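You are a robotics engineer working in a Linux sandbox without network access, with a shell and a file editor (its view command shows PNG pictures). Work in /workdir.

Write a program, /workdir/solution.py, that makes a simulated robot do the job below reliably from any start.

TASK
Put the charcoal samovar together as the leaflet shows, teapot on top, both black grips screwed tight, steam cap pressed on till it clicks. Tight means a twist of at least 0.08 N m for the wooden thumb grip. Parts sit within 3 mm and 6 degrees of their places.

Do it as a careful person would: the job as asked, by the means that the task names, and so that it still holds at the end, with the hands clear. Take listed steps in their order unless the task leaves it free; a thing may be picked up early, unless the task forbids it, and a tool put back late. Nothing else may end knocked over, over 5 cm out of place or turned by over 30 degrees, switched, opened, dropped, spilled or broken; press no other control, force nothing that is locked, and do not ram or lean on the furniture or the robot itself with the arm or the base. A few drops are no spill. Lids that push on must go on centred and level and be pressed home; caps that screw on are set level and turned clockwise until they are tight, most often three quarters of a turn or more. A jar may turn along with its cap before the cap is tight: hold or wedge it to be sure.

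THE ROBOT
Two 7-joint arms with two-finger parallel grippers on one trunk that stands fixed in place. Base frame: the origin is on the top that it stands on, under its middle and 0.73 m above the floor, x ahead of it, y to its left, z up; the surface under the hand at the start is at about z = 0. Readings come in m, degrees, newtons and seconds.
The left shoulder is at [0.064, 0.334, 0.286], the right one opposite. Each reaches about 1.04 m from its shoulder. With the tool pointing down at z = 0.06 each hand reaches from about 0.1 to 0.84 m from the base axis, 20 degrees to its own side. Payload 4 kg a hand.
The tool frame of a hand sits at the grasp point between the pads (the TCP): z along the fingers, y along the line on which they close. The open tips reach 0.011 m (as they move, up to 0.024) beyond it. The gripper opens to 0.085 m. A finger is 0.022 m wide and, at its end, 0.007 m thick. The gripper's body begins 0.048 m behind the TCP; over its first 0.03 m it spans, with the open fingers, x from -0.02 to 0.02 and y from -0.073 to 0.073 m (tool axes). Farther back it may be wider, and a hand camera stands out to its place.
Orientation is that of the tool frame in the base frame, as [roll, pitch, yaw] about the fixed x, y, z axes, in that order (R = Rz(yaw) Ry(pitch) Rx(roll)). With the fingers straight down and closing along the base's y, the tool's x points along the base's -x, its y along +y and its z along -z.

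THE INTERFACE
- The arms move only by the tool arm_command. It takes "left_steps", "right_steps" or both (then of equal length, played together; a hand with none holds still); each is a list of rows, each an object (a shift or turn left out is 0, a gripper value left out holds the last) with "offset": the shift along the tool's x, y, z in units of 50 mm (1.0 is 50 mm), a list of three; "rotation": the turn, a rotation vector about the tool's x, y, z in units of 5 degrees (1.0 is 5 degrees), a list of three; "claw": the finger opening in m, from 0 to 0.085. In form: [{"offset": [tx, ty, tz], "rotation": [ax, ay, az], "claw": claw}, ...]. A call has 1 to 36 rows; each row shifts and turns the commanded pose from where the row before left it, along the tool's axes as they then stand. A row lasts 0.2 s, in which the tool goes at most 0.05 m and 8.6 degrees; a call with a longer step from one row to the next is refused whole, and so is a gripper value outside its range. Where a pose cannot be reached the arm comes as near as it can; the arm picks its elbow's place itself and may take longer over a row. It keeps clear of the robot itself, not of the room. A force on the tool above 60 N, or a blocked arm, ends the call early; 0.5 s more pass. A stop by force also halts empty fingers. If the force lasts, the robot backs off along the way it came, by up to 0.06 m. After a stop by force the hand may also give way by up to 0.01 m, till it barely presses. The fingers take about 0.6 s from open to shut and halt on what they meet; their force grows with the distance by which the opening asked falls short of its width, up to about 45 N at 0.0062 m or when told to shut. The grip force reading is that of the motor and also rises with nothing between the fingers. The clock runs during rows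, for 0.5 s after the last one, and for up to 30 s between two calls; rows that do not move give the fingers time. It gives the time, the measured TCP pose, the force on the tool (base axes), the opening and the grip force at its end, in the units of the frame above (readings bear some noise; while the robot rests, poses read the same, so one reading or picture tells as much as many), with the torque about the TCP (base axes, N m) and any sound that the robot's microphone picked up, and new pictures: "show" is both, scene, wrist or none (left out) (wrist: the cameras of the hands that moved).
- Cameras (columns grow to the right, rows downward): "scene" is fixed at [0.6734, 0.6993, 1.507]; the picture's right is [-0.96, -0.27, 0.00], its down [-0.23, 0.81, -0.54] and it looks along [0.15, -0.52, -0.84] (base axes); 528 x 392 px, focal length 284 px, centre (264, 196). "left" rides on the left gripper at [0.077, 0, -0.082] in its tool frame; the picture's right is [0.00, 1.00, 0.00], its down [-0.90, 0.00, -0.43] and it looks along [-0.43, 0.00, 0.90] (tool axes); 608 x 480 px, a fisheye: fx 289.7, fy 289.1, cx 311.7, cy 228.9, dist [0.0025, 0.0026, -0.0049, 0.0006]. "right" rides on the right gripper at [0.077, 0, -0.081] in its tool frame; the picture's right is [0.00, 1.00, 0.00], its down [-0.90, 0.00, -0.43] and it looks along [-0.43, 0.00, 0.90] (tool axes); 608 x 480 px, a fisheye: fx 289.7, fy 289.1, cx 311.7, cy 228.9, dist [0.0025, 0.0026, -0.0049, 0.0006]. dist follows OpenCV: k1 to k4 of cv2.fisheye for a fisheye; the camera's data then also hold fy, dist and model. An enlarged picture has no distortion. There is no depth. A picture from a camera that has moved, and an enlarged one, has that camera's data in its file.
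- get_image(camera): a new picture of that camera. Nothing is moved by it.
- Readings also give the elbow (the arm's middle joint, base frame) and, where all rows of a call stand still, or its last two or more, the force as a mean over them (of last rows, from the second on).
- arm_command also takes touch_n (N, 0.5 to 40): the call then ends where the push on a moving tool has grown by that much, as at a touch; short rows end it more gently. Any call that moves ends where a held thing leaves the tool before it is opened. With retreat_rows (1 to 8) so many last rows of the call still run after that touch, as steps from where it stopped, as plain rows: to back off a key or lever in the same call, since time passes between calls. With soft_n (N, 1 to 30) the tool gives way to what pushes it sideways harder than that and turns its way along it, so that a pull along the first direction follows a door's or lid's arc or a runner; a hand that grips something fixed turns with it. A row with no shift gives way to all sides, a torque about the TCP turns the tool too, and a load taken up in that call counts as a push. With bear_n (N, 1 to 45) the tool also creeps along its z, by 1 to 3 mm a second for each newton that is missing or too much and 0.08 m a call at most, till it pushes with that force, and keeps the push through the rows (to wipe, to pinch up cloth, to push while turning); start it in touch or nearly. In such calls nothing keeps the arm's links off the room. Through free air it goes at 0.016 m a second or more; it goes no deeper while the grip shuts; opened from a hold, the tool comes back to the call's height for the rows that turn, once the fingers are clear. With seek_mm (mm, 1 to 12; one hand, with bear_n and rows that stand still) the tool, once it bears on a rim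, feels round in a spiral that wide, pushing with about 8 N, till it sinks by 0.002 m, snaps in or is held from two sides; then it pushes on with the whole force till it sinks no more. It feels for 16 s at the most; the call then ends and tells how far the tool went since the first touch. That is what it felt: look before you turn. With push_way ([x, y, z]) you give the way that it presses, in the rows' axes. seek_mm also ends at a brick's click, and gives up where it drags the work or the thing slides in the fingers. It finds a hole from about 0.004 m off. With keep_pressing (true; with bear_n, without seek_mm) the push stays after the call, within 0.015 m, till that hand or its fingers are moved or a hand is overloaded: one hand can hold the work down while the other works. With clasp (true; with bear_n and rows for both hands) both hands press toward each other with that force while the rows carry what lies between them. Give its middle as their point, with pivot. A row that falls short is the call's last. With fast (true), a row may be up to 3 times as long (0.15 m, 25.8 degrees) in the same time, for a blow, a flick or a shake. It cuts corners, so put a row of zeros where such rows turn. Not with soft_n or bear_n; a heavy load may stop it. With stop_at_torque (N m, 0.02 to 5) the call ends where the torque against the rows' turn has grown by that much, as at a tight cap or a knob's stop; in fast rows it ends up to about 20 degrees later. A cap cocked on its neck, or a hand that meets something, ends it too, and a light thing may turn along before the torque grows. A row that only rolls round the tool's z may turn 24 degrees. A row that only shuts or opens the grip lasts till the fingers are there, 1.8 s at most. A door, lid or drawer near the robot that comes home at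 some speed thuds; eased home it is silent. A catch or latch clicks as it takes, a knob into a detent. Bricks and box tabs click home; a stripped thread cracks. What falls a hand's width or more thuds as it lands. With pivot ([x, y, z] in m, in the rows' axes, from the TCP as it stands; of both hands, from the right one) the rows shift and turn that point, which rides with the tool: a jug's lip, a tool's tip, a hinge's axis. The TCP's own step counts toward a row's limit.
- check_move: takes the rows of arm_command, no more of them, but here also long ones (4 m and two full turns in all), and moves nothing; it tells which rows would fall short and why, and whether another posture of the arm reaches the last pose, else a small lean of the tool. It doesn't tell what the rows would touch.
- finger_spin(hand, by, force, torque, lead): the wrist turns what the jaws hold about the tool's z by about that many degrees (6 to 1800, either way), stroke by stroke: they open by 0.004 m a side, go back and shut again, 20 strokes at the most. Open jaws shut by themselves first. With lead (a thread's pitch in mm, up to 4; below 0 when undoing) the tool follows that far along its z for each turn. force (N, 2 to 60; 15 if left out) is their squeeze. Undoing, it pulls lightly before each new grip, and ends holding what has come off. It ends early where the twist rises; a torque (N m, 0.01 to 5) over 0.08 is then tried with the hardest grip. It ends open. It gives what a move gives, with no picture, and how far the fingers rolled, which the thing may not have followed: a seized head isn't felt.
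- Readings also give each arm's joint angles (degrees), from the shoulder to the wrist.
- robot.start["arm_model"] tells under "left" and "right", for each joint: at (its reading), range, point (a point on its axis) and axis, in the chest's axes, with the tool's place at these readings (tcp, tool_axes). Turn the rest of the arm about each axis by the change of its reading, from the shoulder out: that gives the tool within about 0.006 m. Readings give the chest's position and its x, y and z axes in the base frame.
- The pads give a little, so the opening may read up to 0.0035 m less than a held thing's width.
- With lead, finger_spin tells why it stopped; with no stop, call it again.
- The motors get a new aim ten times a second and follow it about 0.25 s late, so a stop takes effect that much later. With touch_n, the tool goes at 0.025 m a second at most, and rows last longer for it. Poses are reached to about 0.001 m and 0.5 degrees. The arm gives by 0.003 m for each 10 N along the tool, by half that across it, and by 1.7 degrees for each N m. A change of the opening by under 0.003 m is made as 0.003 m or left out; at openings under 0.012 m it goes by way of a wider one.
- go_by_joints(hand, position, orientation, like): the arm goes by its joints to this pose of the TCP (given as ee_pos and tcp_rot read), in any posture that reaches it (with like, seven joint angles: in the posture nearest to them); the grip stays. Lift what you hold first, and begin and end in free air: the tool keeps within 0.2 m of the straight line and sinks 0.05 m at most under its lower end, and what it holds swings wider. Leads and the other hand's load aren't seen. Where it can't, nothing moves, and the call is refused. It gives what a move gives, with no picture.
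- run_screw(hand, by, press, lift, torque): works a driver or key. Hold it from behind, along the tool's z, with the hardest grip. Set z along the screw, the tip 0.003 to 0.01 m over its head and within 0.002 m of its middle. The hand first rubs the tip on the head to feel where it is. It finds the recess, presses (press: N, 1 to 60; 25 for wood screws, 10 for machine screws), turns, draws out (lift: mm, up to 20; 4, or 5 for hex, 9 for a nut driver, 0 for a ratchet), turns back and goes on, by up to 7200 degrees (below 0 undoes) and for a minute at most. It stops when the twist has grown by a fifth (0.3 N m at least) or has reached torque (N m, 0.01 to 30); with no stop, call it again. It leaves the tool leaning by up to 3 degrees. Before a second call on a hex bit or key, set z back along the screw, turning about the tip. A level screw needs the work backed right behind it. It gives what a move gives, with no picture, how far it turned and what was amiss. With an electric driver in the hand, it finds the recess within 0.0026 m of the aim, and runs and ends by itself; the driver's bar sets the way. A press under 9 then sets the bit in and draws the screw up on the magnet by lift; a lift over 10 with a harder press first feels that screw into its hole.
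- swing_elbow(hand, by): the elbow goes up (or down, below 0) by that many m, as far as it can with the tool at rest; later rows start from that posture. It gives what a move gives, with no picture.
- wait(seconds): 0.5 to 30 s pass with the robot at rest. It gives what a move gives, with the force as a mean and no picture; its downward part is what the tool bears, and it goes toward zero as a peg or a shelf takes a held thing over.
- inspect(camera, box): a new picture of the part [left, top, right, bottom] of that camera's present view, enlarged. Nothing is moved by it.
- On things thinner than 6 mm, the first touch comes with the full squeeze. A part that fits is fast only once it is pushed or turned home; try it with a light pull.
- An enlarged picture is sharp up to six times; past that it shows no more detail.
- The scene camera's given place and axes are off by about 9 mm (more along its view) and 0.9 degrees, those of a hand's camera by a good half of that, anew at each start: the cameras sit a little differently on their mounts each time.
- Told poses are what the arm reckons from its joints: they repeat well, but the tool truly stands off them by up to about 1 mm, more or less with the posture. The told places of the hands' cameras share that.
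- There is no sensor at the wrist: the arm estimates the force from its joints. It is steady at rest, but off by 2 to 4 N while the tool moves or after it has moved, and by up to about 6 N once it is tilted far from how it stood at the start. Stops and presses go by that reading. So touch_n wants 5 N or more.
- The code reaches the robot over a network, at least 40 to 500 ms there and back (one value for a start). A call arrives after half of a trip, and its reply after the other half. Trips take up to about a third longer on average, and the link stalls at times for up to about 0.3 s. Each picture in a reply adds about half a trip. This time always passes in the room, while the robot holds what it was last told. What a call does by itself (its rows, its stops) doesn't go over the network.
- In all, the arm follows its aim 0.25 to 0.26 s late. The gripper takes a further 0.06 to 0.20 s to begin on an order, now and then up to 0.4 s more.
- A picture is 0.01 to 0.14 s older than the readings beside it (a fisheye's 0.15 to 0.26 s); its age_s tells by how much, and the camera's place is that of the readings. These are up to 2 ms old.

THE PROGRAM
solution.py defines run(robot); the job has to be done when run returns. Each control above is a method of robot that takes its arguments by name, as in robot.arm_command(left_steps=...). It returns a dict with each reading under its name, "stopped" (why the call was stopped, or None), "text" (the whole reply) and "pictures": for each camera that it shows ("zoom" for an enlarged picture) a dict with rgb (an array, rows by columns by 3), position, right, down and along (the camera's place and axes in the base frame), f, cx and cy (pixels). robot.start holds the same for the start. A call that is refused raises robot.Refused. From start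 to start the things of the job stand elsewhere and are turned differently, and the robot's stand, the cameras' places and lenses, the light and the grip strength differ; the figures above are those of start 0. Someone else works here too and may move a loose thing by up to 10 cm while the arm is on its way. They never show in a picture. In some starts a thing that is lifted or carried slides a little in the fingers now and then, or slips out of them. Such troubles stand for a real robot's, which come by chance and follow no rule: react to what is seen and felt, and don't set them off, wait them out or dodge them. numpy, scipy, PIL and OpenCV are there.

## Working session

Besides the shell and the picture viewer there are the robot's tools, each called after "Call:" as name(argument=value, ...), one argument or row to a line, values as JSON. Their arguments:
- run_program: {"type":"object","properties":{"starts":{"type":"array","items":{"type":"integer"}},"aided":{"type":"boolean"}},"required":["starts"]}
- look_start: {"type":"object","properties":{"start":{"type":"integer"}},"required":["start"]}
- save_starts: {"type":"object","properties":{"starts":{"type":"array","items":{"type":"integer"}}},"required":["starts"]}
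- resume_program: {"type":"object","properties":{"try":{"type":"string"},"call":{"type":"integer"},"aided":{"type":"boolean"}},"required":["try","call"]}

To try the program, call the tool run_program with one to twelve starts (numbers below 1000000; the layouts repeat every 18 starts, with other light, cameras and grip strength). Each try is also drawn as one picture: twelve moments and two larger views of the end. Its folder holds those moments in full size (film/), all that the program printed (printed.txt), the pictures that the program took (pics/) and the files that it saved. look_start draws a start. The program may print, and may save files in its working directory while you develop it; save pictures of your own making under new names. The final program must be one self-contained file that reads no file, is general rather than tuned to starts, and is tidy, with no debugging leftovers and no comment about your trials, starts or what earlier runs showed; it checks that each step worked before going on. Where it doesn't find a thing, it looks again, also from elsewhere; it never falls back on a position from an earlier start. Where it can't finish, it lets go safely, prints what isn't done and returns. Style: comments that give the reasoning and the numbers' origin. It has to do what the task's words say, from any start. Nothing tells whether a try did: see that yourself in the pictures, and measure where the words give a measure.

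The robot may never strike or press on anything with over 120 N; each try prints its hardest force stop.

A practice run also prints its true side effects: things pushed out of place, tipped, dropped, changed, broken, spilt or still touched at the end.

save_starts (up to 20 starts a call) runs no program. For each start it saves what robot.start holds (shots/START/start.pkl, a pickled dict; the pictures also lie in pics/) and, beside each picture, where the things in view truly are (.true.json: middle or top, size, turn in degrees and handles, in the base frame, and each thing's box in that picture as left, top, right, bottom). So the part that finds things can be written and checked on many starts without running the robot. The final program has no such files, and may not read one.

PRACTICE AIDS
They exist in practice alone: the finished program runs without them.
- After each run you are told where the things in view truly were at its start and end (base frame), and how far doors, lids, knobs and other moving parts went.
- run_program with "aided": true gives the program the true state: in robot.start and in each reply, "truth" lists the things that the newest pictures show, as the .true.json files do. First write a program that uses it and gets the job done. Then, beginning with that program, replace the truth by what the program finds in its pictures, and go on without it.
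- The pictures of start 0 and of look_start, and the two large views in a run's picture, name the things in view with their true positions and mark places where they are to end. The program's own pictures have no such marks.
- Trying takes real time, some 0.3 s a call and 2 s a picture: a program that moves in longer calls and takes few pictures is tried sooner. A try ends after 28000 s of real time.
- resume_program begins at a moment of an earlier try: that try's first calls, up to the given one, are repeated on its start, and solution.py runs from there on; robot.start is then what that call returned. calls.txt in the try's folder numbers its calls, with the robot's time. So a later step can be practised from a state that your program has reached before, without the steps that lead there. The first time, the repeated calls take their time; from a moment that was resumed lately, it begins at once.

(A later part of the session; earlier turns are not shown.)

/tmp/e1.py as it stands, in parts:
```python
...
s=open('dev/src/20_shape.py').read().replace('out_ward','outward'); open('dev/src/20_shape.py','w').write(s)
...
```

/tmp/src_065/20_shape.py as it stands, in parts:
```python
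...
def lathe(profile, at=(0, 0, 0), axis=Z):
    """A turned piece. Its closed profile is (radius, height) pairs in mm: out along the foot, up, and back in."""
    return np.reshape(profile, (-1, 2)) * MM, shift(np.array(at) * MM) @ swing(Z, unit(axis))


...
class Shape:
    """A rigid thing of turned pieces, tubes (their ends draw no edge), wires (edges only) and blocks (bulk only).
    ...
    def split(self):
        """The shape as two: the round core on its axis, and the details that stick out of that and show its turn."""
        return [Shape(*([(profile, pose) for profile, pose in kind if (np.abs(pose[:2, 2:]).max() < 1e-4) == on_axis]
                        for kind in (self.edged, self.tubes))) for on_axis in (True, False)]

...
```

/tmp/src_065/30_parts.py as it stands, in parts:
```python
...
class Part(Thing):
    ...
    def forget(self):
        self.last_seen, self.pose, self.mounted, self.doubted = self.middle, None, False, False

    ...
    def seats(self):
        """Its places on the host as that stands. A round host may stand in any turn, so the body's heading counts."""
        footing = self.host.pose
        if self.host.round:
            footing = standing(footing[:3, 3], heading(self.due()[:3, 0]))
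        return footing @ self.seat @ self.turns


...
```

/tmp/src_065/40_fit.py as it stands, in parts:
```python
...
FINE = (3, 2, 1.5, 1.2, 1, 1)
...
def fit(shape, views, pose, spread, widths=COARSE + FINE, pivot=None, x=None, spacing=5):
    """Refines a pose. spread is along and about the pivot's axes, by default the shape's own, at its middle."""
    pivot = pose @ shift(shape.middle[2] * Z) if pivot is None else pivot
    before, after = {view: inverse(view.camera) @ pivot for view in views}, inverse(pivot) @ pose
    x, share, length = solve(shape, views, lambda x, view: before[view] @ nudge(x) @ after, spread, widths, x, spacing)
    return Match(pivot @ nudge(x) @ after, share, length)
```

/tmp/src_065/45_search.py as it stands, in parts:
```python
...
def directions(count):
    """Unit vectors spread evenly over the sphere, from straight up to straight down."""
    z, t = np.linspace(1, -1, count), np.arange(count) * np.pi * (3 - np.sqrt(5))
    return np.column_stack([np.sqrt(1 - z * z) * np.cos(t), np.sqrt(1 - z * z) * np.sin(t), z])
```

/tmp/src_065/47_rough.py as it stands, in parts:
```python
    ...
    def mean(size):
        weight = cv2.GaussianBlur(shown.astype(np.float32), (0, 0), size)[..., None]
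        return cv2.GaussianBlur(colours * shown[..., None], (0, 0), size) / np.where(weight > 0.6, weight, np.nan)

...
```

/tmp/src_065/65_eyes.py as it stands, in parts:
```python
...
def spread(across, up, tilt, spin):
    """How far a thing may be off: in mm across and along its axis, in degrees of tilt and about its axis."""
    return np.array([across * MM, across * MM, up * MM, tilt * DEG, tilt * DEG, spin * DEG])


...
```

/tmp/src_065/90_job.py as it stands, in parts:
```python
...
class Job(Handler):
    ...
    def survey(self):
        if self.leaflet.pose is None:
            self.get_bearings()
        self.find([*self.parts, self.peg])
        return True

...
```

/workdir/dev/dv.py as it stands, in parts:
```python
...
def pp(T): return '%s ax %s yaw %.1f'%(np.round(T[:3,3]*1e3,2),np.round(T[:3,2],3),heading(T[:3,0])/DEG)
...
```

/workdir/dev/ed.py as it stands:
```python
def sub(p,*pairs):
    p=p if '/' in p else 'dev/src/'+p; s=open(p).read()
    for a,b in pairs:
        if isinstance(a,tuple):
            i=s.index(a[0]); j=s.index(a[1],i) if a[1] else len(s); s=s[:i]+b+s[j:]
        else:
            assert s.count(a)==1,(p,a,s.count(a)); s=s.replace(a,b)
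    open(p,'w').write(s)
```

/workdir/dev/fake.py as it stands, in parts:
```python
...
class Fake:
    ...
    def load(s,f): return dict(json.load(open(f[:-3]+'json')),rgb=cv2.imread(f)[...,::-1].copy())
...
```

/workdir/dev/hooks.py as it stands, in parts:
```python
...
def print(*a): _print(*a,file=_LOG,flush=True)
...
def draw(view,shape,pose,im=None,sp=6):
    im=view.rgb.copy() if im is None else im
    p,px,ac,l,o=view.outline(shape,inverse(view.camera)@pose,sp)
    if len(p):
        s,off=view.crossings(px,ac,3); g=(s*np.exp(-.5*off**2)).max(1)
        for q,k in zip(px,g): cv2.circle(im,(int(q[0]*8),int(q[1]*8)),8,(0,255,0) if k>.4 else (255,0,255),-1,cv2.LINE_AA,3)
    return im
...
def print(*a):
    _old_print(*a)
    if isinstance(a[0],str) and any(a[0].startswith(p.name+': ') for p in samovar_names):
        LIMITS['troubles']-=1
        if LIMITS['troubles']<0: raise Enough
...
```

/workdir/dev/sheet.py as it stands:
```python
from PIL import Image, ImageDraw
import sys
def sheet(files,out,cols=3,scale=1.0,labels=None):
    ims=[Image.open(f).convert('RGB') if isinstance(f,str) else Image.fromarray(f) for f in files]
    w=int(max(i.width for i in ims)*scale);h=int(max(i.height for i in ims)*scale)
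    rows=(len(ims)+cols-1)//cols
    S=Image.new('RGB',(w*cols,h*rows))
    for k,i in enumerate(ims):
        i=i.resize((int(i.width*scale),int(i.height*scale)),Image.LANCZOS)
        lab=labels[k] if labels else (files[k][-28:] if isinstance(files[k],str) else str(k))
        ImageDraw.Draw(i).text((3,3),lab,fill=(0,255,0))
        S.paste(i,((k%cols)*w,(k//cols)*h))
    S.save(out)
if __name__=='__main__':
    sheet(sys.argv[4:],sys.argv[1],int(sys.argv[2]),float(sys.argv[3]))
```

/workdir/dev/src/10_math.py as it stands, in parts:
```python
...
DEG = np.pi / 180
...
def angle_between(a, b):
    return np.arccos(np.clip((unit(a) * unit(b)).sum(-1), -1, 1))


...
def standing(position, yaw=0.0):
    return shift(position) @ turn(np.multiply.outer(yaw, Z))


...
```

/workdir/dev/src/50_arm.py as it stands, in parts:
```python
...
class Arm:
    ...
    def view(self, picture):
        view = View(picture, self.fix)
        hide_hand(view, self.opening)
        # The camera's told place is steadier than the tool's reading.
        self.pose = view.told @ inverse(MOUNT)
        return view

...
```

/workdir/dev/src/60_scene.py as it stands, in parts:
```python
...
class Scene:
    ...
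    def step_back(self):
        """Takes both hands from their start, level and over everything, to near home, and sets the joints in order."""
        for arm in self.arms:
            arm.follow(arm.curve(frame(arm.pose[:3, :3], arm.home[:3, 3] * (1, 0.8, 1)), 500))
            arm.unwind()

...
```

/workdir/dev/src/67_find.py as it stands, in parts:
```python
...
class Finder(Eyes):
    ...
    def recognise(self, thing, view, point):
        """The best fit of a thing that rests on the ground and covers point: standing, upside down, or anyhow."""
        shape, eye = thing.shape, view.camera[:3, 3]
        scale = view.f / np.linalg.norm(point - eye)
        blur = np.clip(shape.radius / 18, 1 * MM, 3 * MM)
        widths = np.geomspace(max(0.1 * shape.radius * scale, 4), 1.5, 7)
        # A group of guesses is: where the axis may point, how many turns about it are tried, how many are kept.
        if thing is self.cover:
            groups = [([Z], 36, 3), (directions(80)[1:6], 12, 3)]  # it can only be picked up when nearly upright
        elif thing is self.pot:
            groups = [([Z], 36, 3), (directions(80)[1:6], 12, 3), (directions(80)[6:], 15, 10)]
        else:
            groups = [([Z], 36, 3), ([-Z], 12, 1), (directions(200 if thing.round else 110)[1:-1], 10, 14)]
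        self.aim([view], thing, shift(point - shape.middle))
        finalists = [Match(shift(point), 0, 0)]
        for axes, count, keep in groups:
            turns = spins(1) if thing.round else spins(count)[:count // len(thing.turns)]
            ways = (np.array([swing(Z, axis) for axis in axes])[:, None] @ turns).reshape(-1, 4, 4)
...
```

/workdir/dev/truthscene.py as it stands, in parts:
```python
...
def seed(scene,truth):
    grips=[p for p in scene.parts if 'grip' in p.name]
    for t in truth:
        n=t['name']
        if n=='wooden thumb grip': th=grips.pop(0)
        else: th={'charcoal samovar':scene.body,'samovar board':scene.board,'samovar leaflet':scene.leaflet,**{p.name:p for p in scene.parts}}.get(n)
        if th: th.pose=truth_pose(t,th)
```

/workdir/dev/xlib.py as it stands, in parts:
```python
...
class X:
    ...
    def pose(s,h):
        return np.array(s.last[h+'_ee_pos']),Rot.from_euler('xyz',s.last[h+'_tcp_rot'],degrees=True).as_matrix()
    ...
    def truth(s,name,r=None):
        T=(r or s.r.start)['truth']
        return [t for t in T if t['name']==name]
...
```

```bash
cd /workdir
cat dev/hooks.py dev/lim.py; ls -t dev/e*.py | head -5; cat $(ls -t dev/e[0-9]*.py | head -2); sed -n 30,200p dev/src/10_math.py | grep -A3 "^def "
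```

```text
# ======== development hooks
import pickle, time, traceback
np.set_printoptions(precision=2, suppress=True, linewidth=200)
_LOG=open('log.txt','w'); _print=print
def print(*a): _print(*a,file=_LOG,flush=True)
_N=[0]; _T0=time.process_time()
def draw(view,shape,pose,im=None,sp=6):
    im=view.rgb.copy() if im is None else im
    p,px,ac,l,o=view.outline(shape,inverse(view.camera)@pose,sp)
    if len(p):
        s,off=view.crossings(px,ac,3); g=(s*np.exp(-.5*off**2)).max(1)
        for q,k in zip(px,g): cv2.circle(im,(int(q[0]*8),int(q[1]*8)),8,(0,255,0) if k>.4 else (255,0,255),-1,cv2.LINE_AA,3)
    return im
def keep(name,view,shape=None,pose=None,**extra):
    _N[0]+=1; n='%03d_%s'%(_N[0],name.replace(' ','_'))
    im=view.rgb if shape is None else draw(view,shape,pose)
    cv2.imwrite(n+'.jpg',im[...,::-1],[cv2.IMWRITE_JPEG_QUALITY,88])
    pickle.dump(dict(png=cv2.imencode('.png',view.rgb)[1],free=cv2.imencode('.png',view.free)[1],told=view.told,camera=view.camera,f=view.f,centre=view.centre,pose=pose,dist=view.dist,scale=view.scale,**extra),open(n+'.pkl','wb'))
    return n
def delta(a,b,shape=None):
    d=inverse(a)@b
    if shape is not None: m=shift(shape.middle[2]*Z); d=inverse(m)@d@m
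    return '%s %s'%(np.round(d[:3,3]*1e3,1),np.round(rotation_vector(d)/DEG,1))
def T_(J): return 't%.0f'%_START[1].last['time']
def tr(J,thing,pose):
    T=_START[1].last.get('truth')
    c=[t for t in T or () if t['name']==thing.name or 'grip' in t['name'] and 'grip' in thing.name or t['name']=='charcoal samovar' and thing.name=='samovar body']
    if not c: return ''
    m=carry(pose,min(thing.members,key=lambda t:t.name!=thing.name).shape.middle); t=min(c,key=lambda t:np.linalg.norm(m-t['centre']))
    if thing.name=='samovar body': return ' TRUE %s %.0f'%(np.round((pose-truth_pose(t,thing))[:2,3]*1e3,1),wrap(heading(pose[:3,0])-t['yaw']*DEG)/DEG)
    return ' TRUE %s tilt %.0f/%d'%(np.round((m-t['centre'])*1e3),angle_between(pose[:3,2],Z)/DEG,t['tilt'])+('' if thing.round else ' dyaw %.0f'%(wrap(heading(pose[:3,0])-t['yaw']*DEG)/DEG))
def ctx(J): return dict(things=[(t.name,t.pose) for t in (*J.things(),J.board) if t.pose is not None],held=[(a.load.name,a.pose@a.held) for a in J.arms if a.load],truth=_START[1].last.get('truth'))
def wrapm(cls,name):
    old=getattr(cls,name)
    def deco(f):
        setattr(cls,name,lambda *a,**k:f(old,*a,**k))
    return deco
@wrapm(Eyes,'refit')
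def _(old,self,thing,views,pose,allowed,reach=0.0,pivot=None):
    m=old(self,thing,views,pose,allowed,reach,pivot)
    ns=[keep(('held_' if pivot is not None else '')+thing.name,v,thing.shape,m.pose,prior=pose,pivot=pivot,allowed=allowed,share=m.share,**ctx(self)) for v in views]
    d=delta(pose,m.pose,thing.shape) if pivot is None else delta(pivot,m.pose@inverse(pose)@pivot)
    print('  %s sh %.2f len %.0f d %s%s'%(ns[0],m.share,m.length,d,tr(self,thing,m.pose)))
    return m
@wrapm(Eyes,'check_load')
def _(old,self,arm):
    h=arm.held; old(self,arm)
    if not alike(h,arm.held,2*MM,3*DEG): print('  LOAD MOVED',delta(h,arm.held),tr(self,arm.load,arm.pose@arm.held))
@wrapm(Arm,'look')
def _(old,self,point,radius):
    v=old(self,point,radius); _START[2]=v; return v
@wrapm(Arm,'glance')
def _(old,self):
    v=old(self); keep('glance_'+self.side,v); return v
@wrapm(Finder,'recognise')
def _(old,self,thing,view,point):
    m=old(self,thing,view,point); view.__dict__.setdefault('rec',[]).append((m.merit,thing,m)); return m
@wrapm(Finder,'identify')
def _(old,self,arm,point):
    c=ctx(self); r0=old(self,arm,point); r=r0 and r0.pose is not None; v=_START[2]; rec=sorted(v.rec,key=lambda r:-r[0]); _,th,m=rec[0]
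    n=keep('spot',v,th.shape,m.pose,point=point,**c)
    print('  %s %s %s %s%s'%(T_(self),n,'FOUND' if r else 'none %s'%point,' | '.join('%s %.2f %.0f'%(t.name[-10:],m.share,k) for k,t,m in rec[:2] if k>0),tr(self,th,m.pose) if r else ''))
    return r0
@wrapm(Finder,'examine')
def _(old,self,arm,part):
    p=part.pose; c=ctx(self)
    try: old(self,arm,part)
    finally:
        v=_START[2]; m=v.rec[0][2]; n=keep('examine_'+part.name,v,part.shape,p if part.pose is None else part.pose,prior=p,**c)
        print('  %s anew %.2f %.0f'%(n,m.share,m.merit),'GONE' if part.pose is None else 'd '+delta(p,part.pose,part.shape)+tr(self,part,part.pose))
@wrapm(Arm,'note')
def _(old,self,reply):
    extra=[k+': '+str(v) for k,v in reply.items() if k in('heard','fingers rolled')]
    r=reply['stopped']
    if (r and 'changed by' not in r) or extra: print('    t',reply['time'],self.side,'STOP',(r or '')[:90],extra,'F',reply[self.side+'_ft_force'],'op',reply[self.side+'_opening'])
    return old(self,reply)
@wrapm(Arm,'sink')
def _(old,self,tool,high,low,pace,force):
    r=old(self,tool,high,low,pace,force); print('  sink',r,np.round((self.pose-tool)[:3,3]*1e3,1),'F',self.reply[self.side+'_ft_force'],'op %.1f'%(self.opening*1e3)); return r
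@wrapm(Planner,'plan')
def _(old,self,part):
    p=old(self,part)
    if not p: print(T_(self),'NO PLAN',part.name); return p
    T=part.pose@p.grasp
    print('%s cpu %.0f PLAN %s %s cost %.2f w %.0f lean %.0f tip %s %s'%(T_(self),time.process_time()-_T0,part.name,p.arm.side,p.cost,p.width*1e3,lean_of(T)/DEG,np.round(carry(p.grasp,[0,0,tip_reach(p.width)])*1e3),'seat' if p.target.is_seat else 'REST'))
    return p
@wrapm(Planner,'slanted_ways')
def _(old,self,part):
    w=old(self,part); print('  slanted',len(w),[(a.side,round(lean_of(t)/DEG),x) for a,t,x in w[:3]]); return w
@wrapm(Scene,'reach')
def _(old,self,arm,goal,onward=()):
    r=old(self,arm,goal,onward)
    if not r: print('  NO REACH',arm.side,goal[:3,3],np.round(arm.posture(goal),2))
    return r
@wrapm(Arm,'lift_elbow')
def _(old,self):
    e=np.array(self.reply[self.side+'_elbow']); t=self.reply['time']; old(self)
    if self.reply['time']>t: print('  elbow',self.side,e,'->',np.array(self.reply[self.side+'_elbow']),'lean %.0f'%(lean_of(self.pose)/DEG))
@wrapm(Arm,'unwind')
def _(old,self): print('  unwind',self.side); old(self)
@wrapm(Job,'misfit')
def _(old,self,part,pose):
    r=old(self,part,pose); print('  MISFIT %s aside %.1f up %.1f ang %.1f due %.1f'%(part.name,r[0]*1e3,r[1]*1e3,r[2]/DEG,apart(pose[:3,3],part.due()[:3,3])*1e3)); return r
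@wrapm(Job,'advance')
def _(old,self,part):
    save_state(self,part.name); print(T_(self),'call',_CALLS[0],'ADVANCE',part.name); old(self,part)
@wrapm(Job,'get_bearings')
def _(old,self):
    if not restore(self): old(self); save_state(self,'bearings'); print(T_(self),'bearings, fix',[delta(np.eye(4),a.fix) for a in self.arms],[delta(truth_pose(t,None),th.pose) for th in (self.board,self.leaflet) for t in _START[0].get('truth',()) if t['name']=='samovar '+th.name])
def save_state(J,tag):
    st=dict(fix=[a.fix for a in J.arms],things={t.name:{k:getattr(t,k,None) for k in('pose','mounted','fast','doubted','last_seen','strokes')} for t in (J.body,*J.parts,J.board,J.peg,J.leaflet)},calls=_CALLS[0],start={k:v for k,v in _START[0].items() if k!='pictures'},lens={a.side:{**a.lens,'rgb':a.lens['rgb'].shape} for a in J.arms})
    pickle.dump(st,open('state_%03d_%s.pkl'%(_CALLS[0],tag.replace(' ','_')),'wb'))
_CALLS=[0]; _START=[None]*3
class Counted:
    def __init__(s,robot):
        s.r=robot; s.start=robot.start; s.Refused=robot.Refused
        if 'STATE' in globals():
            s.start={**STATE['start'],**robot.start,'pictures':{k:{**v,'rgb':np.zeros(v['rgb'],np.uint8)} for k,v in STATE['lens'].items()}}; _CALLS[0]=STATE['calls']
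        _START[0]=s.last=s.start; _START[1]=s
    def __getattr__(s,n):
        f=getattr(s.r,n)
        def g(**k):
            _CALLS[0]+=1; r=f(**k)
            if 'time' in r: s.last=r
            return r
        return g
@wrapm(Scene,'step_back')
def _(old,self):
    if 'STATE' not in globals(): old(self)
@wrapm(Job,'persist')
def _(old,self,name,step):
    names=[p.name for p in self.parts]
    if not('STATE' in globals() and name in names[:-1] and self.parts[names.index(name)+1].mounted): old(self,name,step)
def restore(J):
    if 'STATE' not in globals(): return False
    for a,f in zip(J.arms,STATE['fix']): a.fix=f; a.note(_START[0])
    for t in (J.body,*J.parts,J.board,J.peg,J.leaflet): t.__dict__.update(STATE['things'][t.name]); t.fast=t.__dict__.pop('done',None) or getattr(t,'fast',False)
    return True
_run=run
def run(robot):
    try: _run(Counted(robot))
    except Exception: print(traceback.format_exc()[-2500:])
    finally: print('END',T_(0),'cpu %.0f'%(time.process_time()-_T0)); _print([l[:150] for l in open('log.txt').read().splitlines()[-2:]])
# ---- watchdog
class Enough(BaseException): pass
LIMITS=dict(time=1700,troubles=6,until=None,advances=99)
_old_print=print
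def print(*a):
    _old_print(*a)
    if isinstance(a[0],str) and any(a[0].startswith(p.name+': ') for p in samovar_names):
        LIMITS['troubles']-=1
        if LIMITS['troubles']<0: raise Enough
samovar_names=samovar_set()[1]
@wrapm(Arm,'note')
def _(old,self,reply):
    if reply['time']>LIMITS['time']: raise Enough
    return old(self,reply)
@wrapm(Job,'advance')
def _(old,self,part):
    LIMITS['advances']-=1
    if part.name==LIMITS['until'] or LIMITS['advances']<0: save_state(self,part.name); raise Enough
    old(self,part)
_run2=run
def run(robot):
    try: _run2(robot)
    except Enough: pass
@wrapm(Finder,'find')
def _(old,self,wanted,around=None):
    if 'STATE' not in globals() or len(wanted)==1: old(self,wanted,around)
LIMITS.update(troubles=12,time=2400)
dev/e42.py
dev/e41.py
dev/e40.py
dev/e38.py
dev/e37.py

LIMITS.update(until='steam cap',troubles=4,time=1400,advances=7)
@wrapm(Job,'survey')
def _(old,self):
    r=old(self); self.grips[1].pose=self.grips[0].pose.copy(); return r
# lays the teapot down at given tilts by the program's own means, then lets the normal code recover it
TILTS=[[47,90],[47,120,180]]
@wrapm(Job,'bring')
def _(old,self,part):
    if part is self.pot and TILTS and part.pose is not None and angle_between(part.pose[:3,2],Z)<10*DEG and not getattr(self,'laying',0):
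        self.laying=1
        try:
            for tilt in TILTS.pop(0):
                print('== LAY',tilt)
                self.targets=lambda part,tilt=tilt:(self.rest_target(part,t*DEG,True) for t in (tilt,tilt-10,tilt+10))
                arm,target=self.take(part); self.set_down(arm,target)
        finally:
            del self.targets; self.laying=0
        print('== LAID'); part.forget(); return
    old(self,part)
LIMITS.update(until='leaf infuser',time=4000)
def unit(v):
    v = np.asarray(v, float)
    return v / (np.linalg.norm(v, axis=-1, keepdims=True) + 1e-12)

--
def frame(rotation=np.eye(3), position=(0, 0, 0)):
    """A pose, or a stack of poses if either argument is a stack."""
    pose = np.zeros(np.broadcast_shapes(np.shape(rotation)[:-2], np.shape(position)[:-1]) + (4, 4))
    pose[..., :3, :3], pose[..., :3, 3], pose[..., 3, 3] = rotation, position, 1
--
def shift(v):
    return frame(position=v)


def turn(vector):
    return frame(Rotation.from_rotvec(vector).as_matrix())


def raised(pose, height):
    return shift(np.multiply.outer(height, Z)) @ pose


def inverse(pose):
    return np.linalg.inv(pose)


def carry(pose, points):
    """Points as moved by a pose, or by each of a stack of poses."""
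    if pose.ndim > 2:
        return np.asarray(points) @ pose[..., :3, :3].swapaxes(-1, -2) + pose[..., None, :3, 3]
--
def nudge(x):
    """The small motion with shift x[:3] and rotation vector x[3:6]."""
    return frame(cv2.Rodrigues(np.asarray(x[3:6], float))[0], x[:3])

--
def rotation_vector(pose):
    return Rotation.from_matrix(pose[..., :3, :3]).as_rotvec()


def swing(a, b):
    """The smallest turn that takes direction a to direction b."""
    axis = np.cross(a, b)
    if np.linalg.norm(axis) < 1e-9:
--
def angle_between(a, b):
    return np.arccos(np.clip((unit(a) * unit(b)).sum(-1), -1, 1))


def heading(v):
    return np.arctan2(v[..., 1], v[..., 0])


def level(angle):
    return np.stack([np.cos(angle), np.sin(angle), np.zeros_like(angle)], -1)


def wrap(angle):
    return (angle + np.pi) % (2 * np.pi) - np.pi


def standing(position, yaw=0.0):
    return shift(position) @ turn(np.multiply.outer(yaw, Z))


def spins(count):
    """Turns about z that divide the full circle evenly."""
    return standing((0, 0, 0), np.arange(count) * 2 * np.pi / count)

--
def is_flat(pose):
    return abs(pose[2, 2]) > np.cos(0.1 * DEG)


def alike(a, b, distance, angle):
    return np.linalg.norm(a[:3, 3] - b[:3, 3]) < distance and np.linalg.norm(rotation_vector(inverse(a) @ b)) < angle


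def nearest(poses, pose):
    return poses[np.abs(poses - pose).sum((1, 2)).argmin()]


def upright(pose, height):
    """The pose stood straight, with its origin at that height."""
    return standing((*pose[:2, 3], height), heading(pose[:3, 0]))

--
def apart(a, b):
    """The distance of two places as seen from above."""
    return np.linalg.norm((np.asarray(a) - b)[..., :2], axis=-1)
```

```bash
cd /workdir && export OMP_NUM_THREADS=1 && python - <<'EOF'
exec(open('dev/ed.py').read())
sub('67_find.py',
("""        if thing is self.cover:
            groups = [([Z], 36, 3), (directions(80)[1:6], 12, 3)]  # it can only be picked up when nearly upright
""","""        if thing is self.cover:  # it can only be picked up when it lies nearly flat
            groups = [([Z], 36, 3), (directions(80)[1:6], 12, 3), ([-Z], 1, 2), (-directions(80)[1:6], 1, 2)]
"""))
EOF
cat > dev/t48.py <<'EOF'
import sys; half=int(sys.argv[1]); sys.argv[1]='runs/066_start969'
exec(open('/workdir/dev/fake.py').read())
_max=max; fin=[]
def max(*a,**k):
    if len(a)==1 and isinstance(a[0],list) and a[0] and isinstance(a[0][0],Match) and a[0][0].length==0: fin[:]=a[0]
    return _max(*a,**k)
runs=sorted(glob.glob('runs/06[56]_start*'))[half::2] if half<2 else ['runs/066_start969']
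for run_dir in runs:
    n=int(run_dir.split('start')[1])
    if n%18==14: continue
    F=Fake(); J=Job(F); seed(J,truth(n))
    if J.leaflet.pose is None: J.leaflet.pose=standing((.5,-.41,0),137*DEG)
    if J.board.pose is None: J.board.pose=standing((.455,-.04,0),135*DEG)
    if J.cover.pose is None: continue
    p=J.cover.middle if half<2 else np.array([.591,-.177,.025]); J.cover.pose=None; cnt=0
    for f in F.F:
        if 'zoom' not in f or (half==2 and int(f[-12:-9])<170): continue
        d=json.load(open(f[:-3]+'json')); q=(p-d['position'])@np.column_stack([d['right'],d['down'],d['along']]); u=q[:2]/q[2]*d['f']+[d['cx'],d['cy']]
        if q[2]<.1 or np.abs(u-304).max()>(60 if half<2 else 150): continue
        v=J.arms[1].view(F.load(f)); J.arms[1].pose=J.arms[1].home
        t=time.time(); m=J.recognise(J.cover,v,p)
        print(n,f[-12:-9],'%.1fs'%(time.time()-t),'DOWN' if m.pose[2,2]<0 else 'up',' | '.join('%3.0f %.2f %4.0f'%(angle_between(k.pose[:3,2],Z)/DEG,k.share,k.worth) for k in fin[1:]),flush=True)
        if half==2: cv2.imwrite('/tmp/c_%s.png'%f[-12:-9],draw(v,J.cover.shape,m.pose)[...,::-1])
        cnt+=1
        if cnt>(2 if half<2 else 12): break
EOF
rm -f /tmp/c_*.png; python dev/t48.py 2; (timeout 460 python dev/t48.py 0 > /tmp/a0.txt 2>&1 & timeout 460 python dev/t48.py 1 > /tmp/a1.txt 2>&1; wait); cat /tmp/a0.txt /tmp/a1.txt; python dev/sheet.py /tmp/s.png 2 1 $(ls /tmp/c_*.png | head -4)
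```

```text
969 190 1.2s DOWN   0 0.34    5 |   9 0.47  228 | 180 0.52  723 | 178 0.62  957
969 196 0.9s DOWN   0 0.36   87 |   9 0.40  169 | 180 0.45  611 | 179 0.58 1145
969 197 0.8s DOWN   0 0.25 -264 |  10 0.37  113 | 180 0.39  389 | 179 0.59 1413
969 203 1.1s DOWN   0 0.38  148 |  10 0.38  129 | 180 0.44  699 | 179 0.53 1122
969 204 1.0s DOWN   0 0.35   45 |  10 0.38  159 | 180 0.38  321 | 176 0.50  931
969 207 1.0s DOWN   0 0.38   85 |  23 0.39   95 | 180 0.52  721 | 179 0.65 1075
969 211 1.0s DOWN   0 0.31  -56 |  18 0.43  206 | 180 0.50  756 | 170 0.49  634
969 219 1.1s DOWN   0 0.31  -66 |  12 0.42  190 | 180 0.43  514 | 178 0.68 1631
969 220 1.4s DOWN   0 0.43  307 |  12 0.41  209 | 180 0.42  474 | 178 0.69 1720
969 221 1.3s DOWN   0 0.42  279 |  12 0.42  222 | 180 0.36  156 | 179 0.69 1742
969 223 0.8s DOWN   0 0.38  117 |  26 0.33   -4 | 180 0.42  392 | 178 0.67 1318
969 226 0.7s DOWN   0 0.39  144 |  11 0.38   89 | 180 0.33  -33 | 178 0.67 1327
969 227 1.1s DOWN   0 0.31  -68 |  24 0.30  -77 | 180 0.44  575 | 179 0.70 1802
955 064 0.9s up   0 0.30  -97 |   0 0.85 1441 | 180 0.30 -168 | 175 0.28 -254
955 143 0.9s up   0 0.22 -445 |   6 0.24 -321 | 180 0.25 -663 | 175 0.20 -955
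955 451 0.4s up 153 0.09 -328
957 060 1.2s up   0 0.87 1475 |   0 0.89 1345 | 180 0.19 -808 | 148 0.36  115
957 161 0.4s up   0 0.23  -54 |  34 0.21  -53 | 180 0.22  -66 | 147 0.20  -65
957 179 1.6s up   0 0.83 1906 |   0 0.85 1744 | 180 0.29 -318 | 177 0.25 -580
959 142 1.6s up   0 0.79 1753 |   0 0.83 1660 | 180 0.22 -773 | 179 0.22 -675
959 162 1.6s up   0 0.80 1769 |   0 0.83 1646 | 180 0.22 -765 | 179 0.21 -749
961 085 1.2s up   0 0.74 1263 |   1 0.87 1480 | 180 0.22 -612 | 176 0.30 -176
961 129 1.3s up   0 0.76 1634 |   7 0.31  -79 | 180 0.17 -1101 | 175 0.20 -788
961 456 0.5s up   0 0.18 -135 |  17 0.18 -138 | 180 0.19 -219 | 159 0.18 -206
963 078 1.0s up   0 0.82 1511 |   4 0.35   55 | 180 0.28 -269 | 173 0.27 -286
963 130 1.0s up   0 0.18 -591 |   5 0.15 -630 | 180 0.11 -1839 | 173 0.18 -1081
963 145 0.7s up   0 0.63   16 |  31 0.31   -3 | 180 0.28  -12 | 168 0.40   12
965 087 1.3s up   0 0.88 1685 |   0 0.88 1485 | 180 0.19 -780 | 145 0.32  -73
965 124 1.3s up   0 0.56   57 |  14 0.49   38 | 180 0.46   55 | 172 0.43   32
965 142 1.6s up   0 0.83 1920 |   0 0.84 1723 | 180 0.30 -211 | 174 0.23 -645
959 143 1.8s up   0 0.79 1753 |   0 0.83 1660 | 180 0.23 -712 | 175 0.23 -619
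967 147 1.6s up   0 0.82 1926 |   0 0.83 1718 | 180 0.22 -743 | 178 0.26 -413
970 084 1.2s up   0 0.74 1205 |   0 0.81 1246 | 180 0.19 -779 | 158 0.29 -194
970 138 1.5s up   0 0.85 1999 |   0 0.85 2003 | 180 0.26 -485 | 176 0.20 -820
970 157 1.4s up   0 0.52   48 |   5 0.51   44 | 180 0.43   39 | 174 0.42   31
972 059 1.2s up   0 0.82 1474 |   0 0.83 1477 | 180 0.14 -1026 | 158 0.26 -354
972 136 1.3s up   0 0.72 1531 |  10 0.27 -203 | 180 0.25 -531 | 172 0.19 -888
972 445 0.4s up   0 0.16 -129 |  26 0.25  -60 | 180 0.14 -207 | 169 0.14 -183
977 140 1.3s up   0 0.20 -505 |   0 0.81 1601 | 180 0.20 -1143 | 178 0.23 -652
956 078 1.2s up   0 0.74 1228 |   0 0.86 1401 | 180 0.28 -300 | 174 0.33  -18
956 129 1.2s up   0 0.28 -221 |   0 0.81 1642 | 180 0.25 -700 | 178 0.29 -283
956 518 0.5s up   0 0.15  -94 | 180 0.05 -305 | 149 0.19 -112
958 079 0.9s up   0 0.29 -144 |   0 0.81 1265 | 180 0.29 -240 | 170 0.27 -307
960 131 0.9s up   0 0.22 -355 |  14 0.16 -625 | 180 0.22 -724 | 172 0.22 -723
962 060 0.8s up   0 0.34   18 |   7 0.37   86 | 180 0.31  -98 | 157 0.32  -50
962 217 0.4s up   0 0.28  -28 |  21 0.28  -24 | 180 0.26  -47 | 177 0.27  -37
962 234 1.1s up   0 0.15 -577 |   0 0.80 1592 | 180 0.17 -1081 | 174 0.16 -995
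964 064 1.2s up   0 0.86 1300 |   0 0.87 1175 | 180 0.23 -561 | 171 0.36  112
964 143 1.5s up   0 0.79 1756 |   0 0.80 1574 | 180 0.24 -621 | 177 0.27 -405
958 081 0.7s up   0 0.29 -128 |   4 0.38  120 | 180 0.29 -231 | 172 0.25 -425
958 140 1.0s up   0 0.21 -481 |   7 0.15 -640 | 180 0.10 -1926 | 172 0.21 -754
966 082 1.3s up   0 0.82 1219 |   0 0.85 1146 | 180 0.22 -622 | 173 0.26 -352
966 137 1.4s up   0 0.81 1809 |  12 0.19 -493 | 180 0.21 -818 | 171 0.17 -991
969 145 0.9s up   0 0.23 -404 |   7 0.32  -35 | 180 0.23 -697 | 173 0.22 -666
969 203 0.8s DOWN   0 0.39  158 |  17 0.26 -188 | 180 0.36  151 | 159 0.37  206
969 219 1.2s DOWN   0 0.19 -376 |  23 0.32  -37 | 180 0.44  559 | 178 0.68 1641
971 059 1.3s up   0 0.77 1154 |   0 0.90 1316 | 180 0.23 -528 | 157 0.31 -122
971 198 1.4s up   0 0.82 1902 |   4 0.29 -138 | 180 0.23 -711 | 179 0.28 -335
971 257 0.4s up   0 0.21  -52 |  41 0.24  -48 | 180 0.09 -161 | 145 0.15 -117
976 073 1.3s up   0 0.80 1402 |   1 0.87 1414 | 180 0.20 -705 | 173 0.27 -324
976 120 1.4s up   0 0.79 1756 |  10 0.25 -270 | 180 0.30 -238 | 173 0.22 -708
```

View /tmp/s.png

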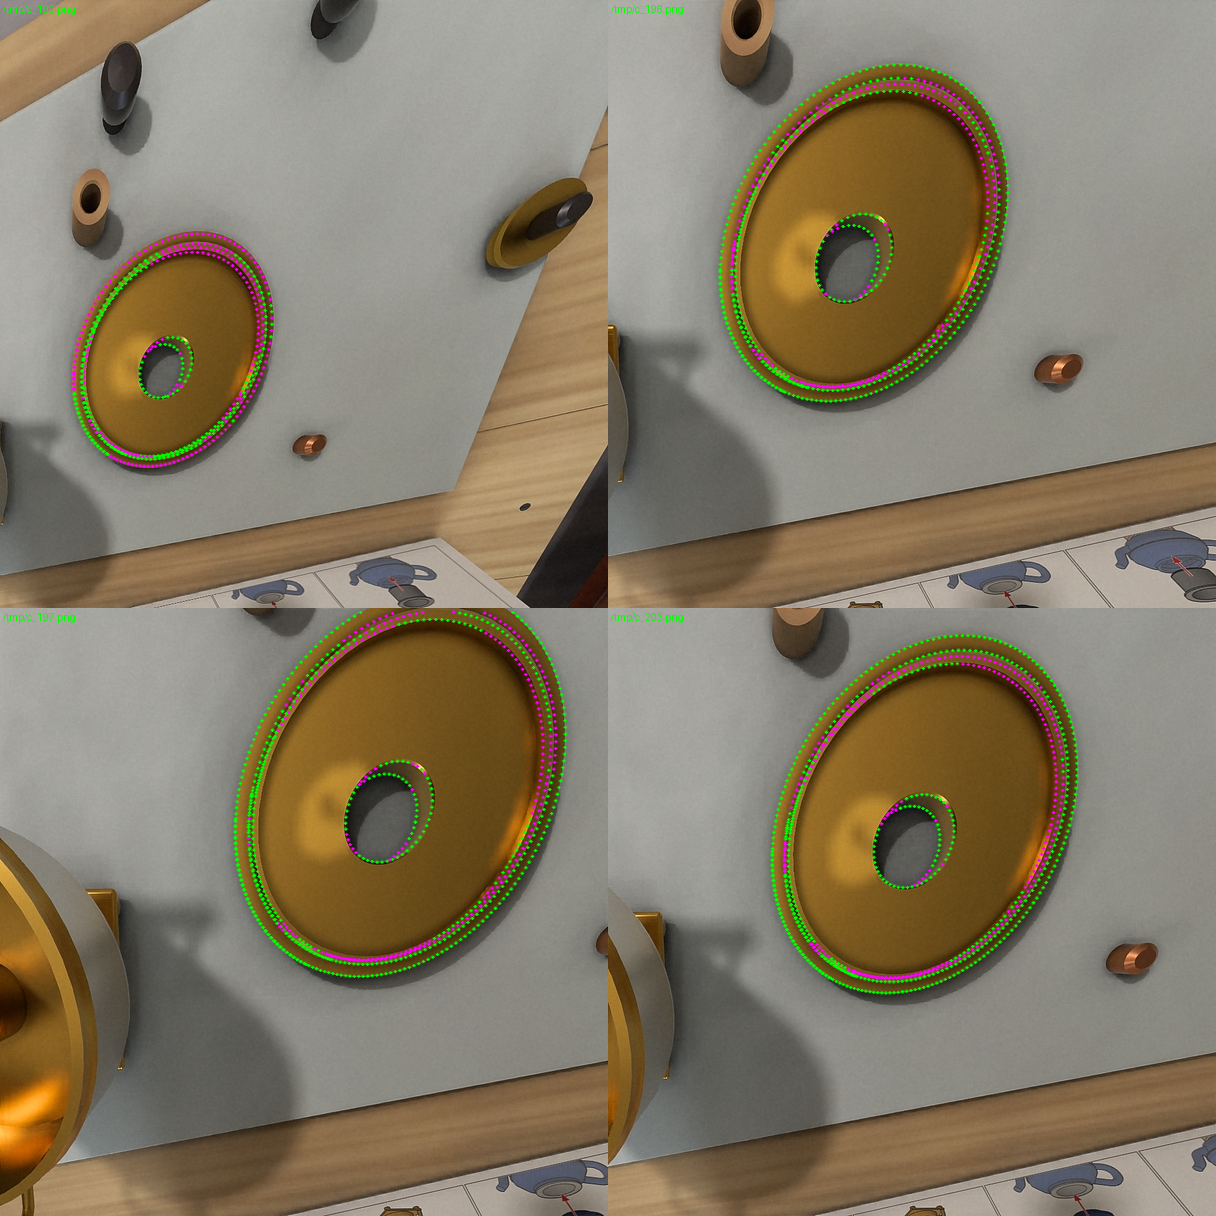

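```bash
cd /workdir && export OMP_NUM_THREADS=1 && cat > dev/t49.py <<'EOF'
import sys; sys.argv[1:]=['runs/066_start969']
exec(open('/workdir/dev/fake.py').read())
F=Fake(); J=Job(F); J.step_back()
try: J.survey()
except Exception as e: print('ended',repr(e))
print([ (t.name,t.pose is not None) for t in J.parts],[a.fix[:3,3] for a in J.arms])
J.key.pose=J.key.seats()[0]; J.key.mounted=True
J.cover.pose=J.cover.seats()[0]; J.cover.forget()
st=dict(fix=[a.fix for a in J.arms],things={t.name:{k:getattr(t,k,None) for k in('pose','mounted','fast','doubted','last_seen','strokes')} for t in (J.body,*J.parts,J.board,J.peg,J.leaflet)},calls=154,start={k:v for k,v in F.start.items() if k!='pictures'},lens={a.side:{**a.lens,'rgb':a.lens['rgb'].shape} for a in J.arms})
pickle.dump(st,open('dev/state969.pkl','wb'))
p=np.array([.591,-.177,.025]); V=[]
for k in (196,203,220,227,305,308,321,439,452):
    v=J.arms[1].view(F.load(run_dir+'/pics/%03d_zoom.png'%k)); m=J.recognise(J.cover,v,p); print(k,pp(m.pose),m.share)
    if m.pose[2,2]<0: V.append((v,m.pose))
def shp(a,b,h): return Shape([lathe([19.8, 5.5, a, 5.5, a, h, b, h, b, 5.5, 74, 5.5, 74, 8.5, 60, 11.6, 25, 11.6, 25, 25.6, 19.8, 25.6])])
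def sc(*x): return np.mean([fit(shp(*x),[v],T,spread(1,1,1,0),FINE).share for v,T in V])
for a in np.arange(62,66,.4): print('a',a,sc(a,67.3,0))
for b in np.arange(66.6,68.6,.3): print('b',b,sc(64,b,0))
for h in np.arange(-3,2,.5): print('h',h,sc(64,67.3,h))
pickle.dump([(v.rgb,v.camera,T) for v,T in V],open('/tmp/V.pkl','wb'))
EOF
python dev/t49.py; ls dev/*.sh dev/*res* dev/mk* 2>/dev/null
```

```text
[('tap key', True), ('ring cover', True), ('left thumb grip', True), ('right thumb grip', True), ('steam cap', True), ('chimney damper', True), ('teapot crown', True), ('brewing teapot', True), ('leaf infuser', True), ('teapot cover', True)] [array([ 0.0035, -0.0078, -0.0048]), array([-0.0021, -0.0049,  0.0068])]
196 [ 591.37 -176.96   37.6 ] ax [-0.  0. -1.] yaw -180.0 0.5816249604268364
203 [ 591.31 -176.92   37.6 ] ax [-0.  0. -1.] yaw -180.0 0.5951099421527961
220 [ 591.29 -177.01   37.6 ] ax [-0.  0. -1.] yaw -180.0 0.6648182843327827
227 [ 591.27 -176.98   37.6 ] ax [-0.  0. -1.] yaw -180.0 0.6793819265554443
305 [ 591.49 -176.81   37.6 ] ax [-0.  0. -1.] yaw -180.0 0.6617248267796828
308 [ 591.47 -177.01   37.6 ] ax [ 0.  0. -1.] yaw -180.0 0.5525988372962591
321 [ 591.32 -176.84   37.6 ] ax [ 0.  0. -1.] yaw 180.0 0.563949540091911
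439 [ 591.48 -176.83   37.6 ] ax [-0. -0. -1.] yaw -180.0 0.5869054667385981
452 [ 591.33 -176.77   37.6 ] ax [-0. -0. -1.] yaw -180.0 0.587849149010096
a 62.0 0.5580969148440951
a 62.4 0.61563840860877
a 62.8 0.715255377906378
a 63.199999999999996 0.7623995550056005
a 63.599999999999994 0.7056178544305286
a 63.99999999999999 0.6135784124731578
a 64.39999999999999 0.5448226892782334
a 64.79999999999998 0.5361572113593798
a 65.19999999999999 0.5744593199811232
a 65.6 0.6467712527717897
b 66.6 0.5517952875305954
b 66.89999999999999 0.5888445879345947
b 67.19999999999999 0.6144831741771954
b 67.49999999999999 0.5979462065698492
b 67.79999999999998 0.5530183061163102
b 68.09999999999998 0.5142877501525659
b 68.39999999999998 0.47265709147027024
h -3.0 0.49458682753475497
h -2.5 0.4962679806891359
h -2.0 0.5002683981029405
h -1.5 0.5089552920293815
h -1.0 0.5362403772206029
h -0.5 0.5755121644624442
h 0.0 0.6135784124731606
h 0.5 0.6400252272938215
h 1.0 0.6547779556873766
h 1.5 0.646584674696737
dev/build.sh
dev/lg.sh
dev/resume.sh
dev/resume.sh
```

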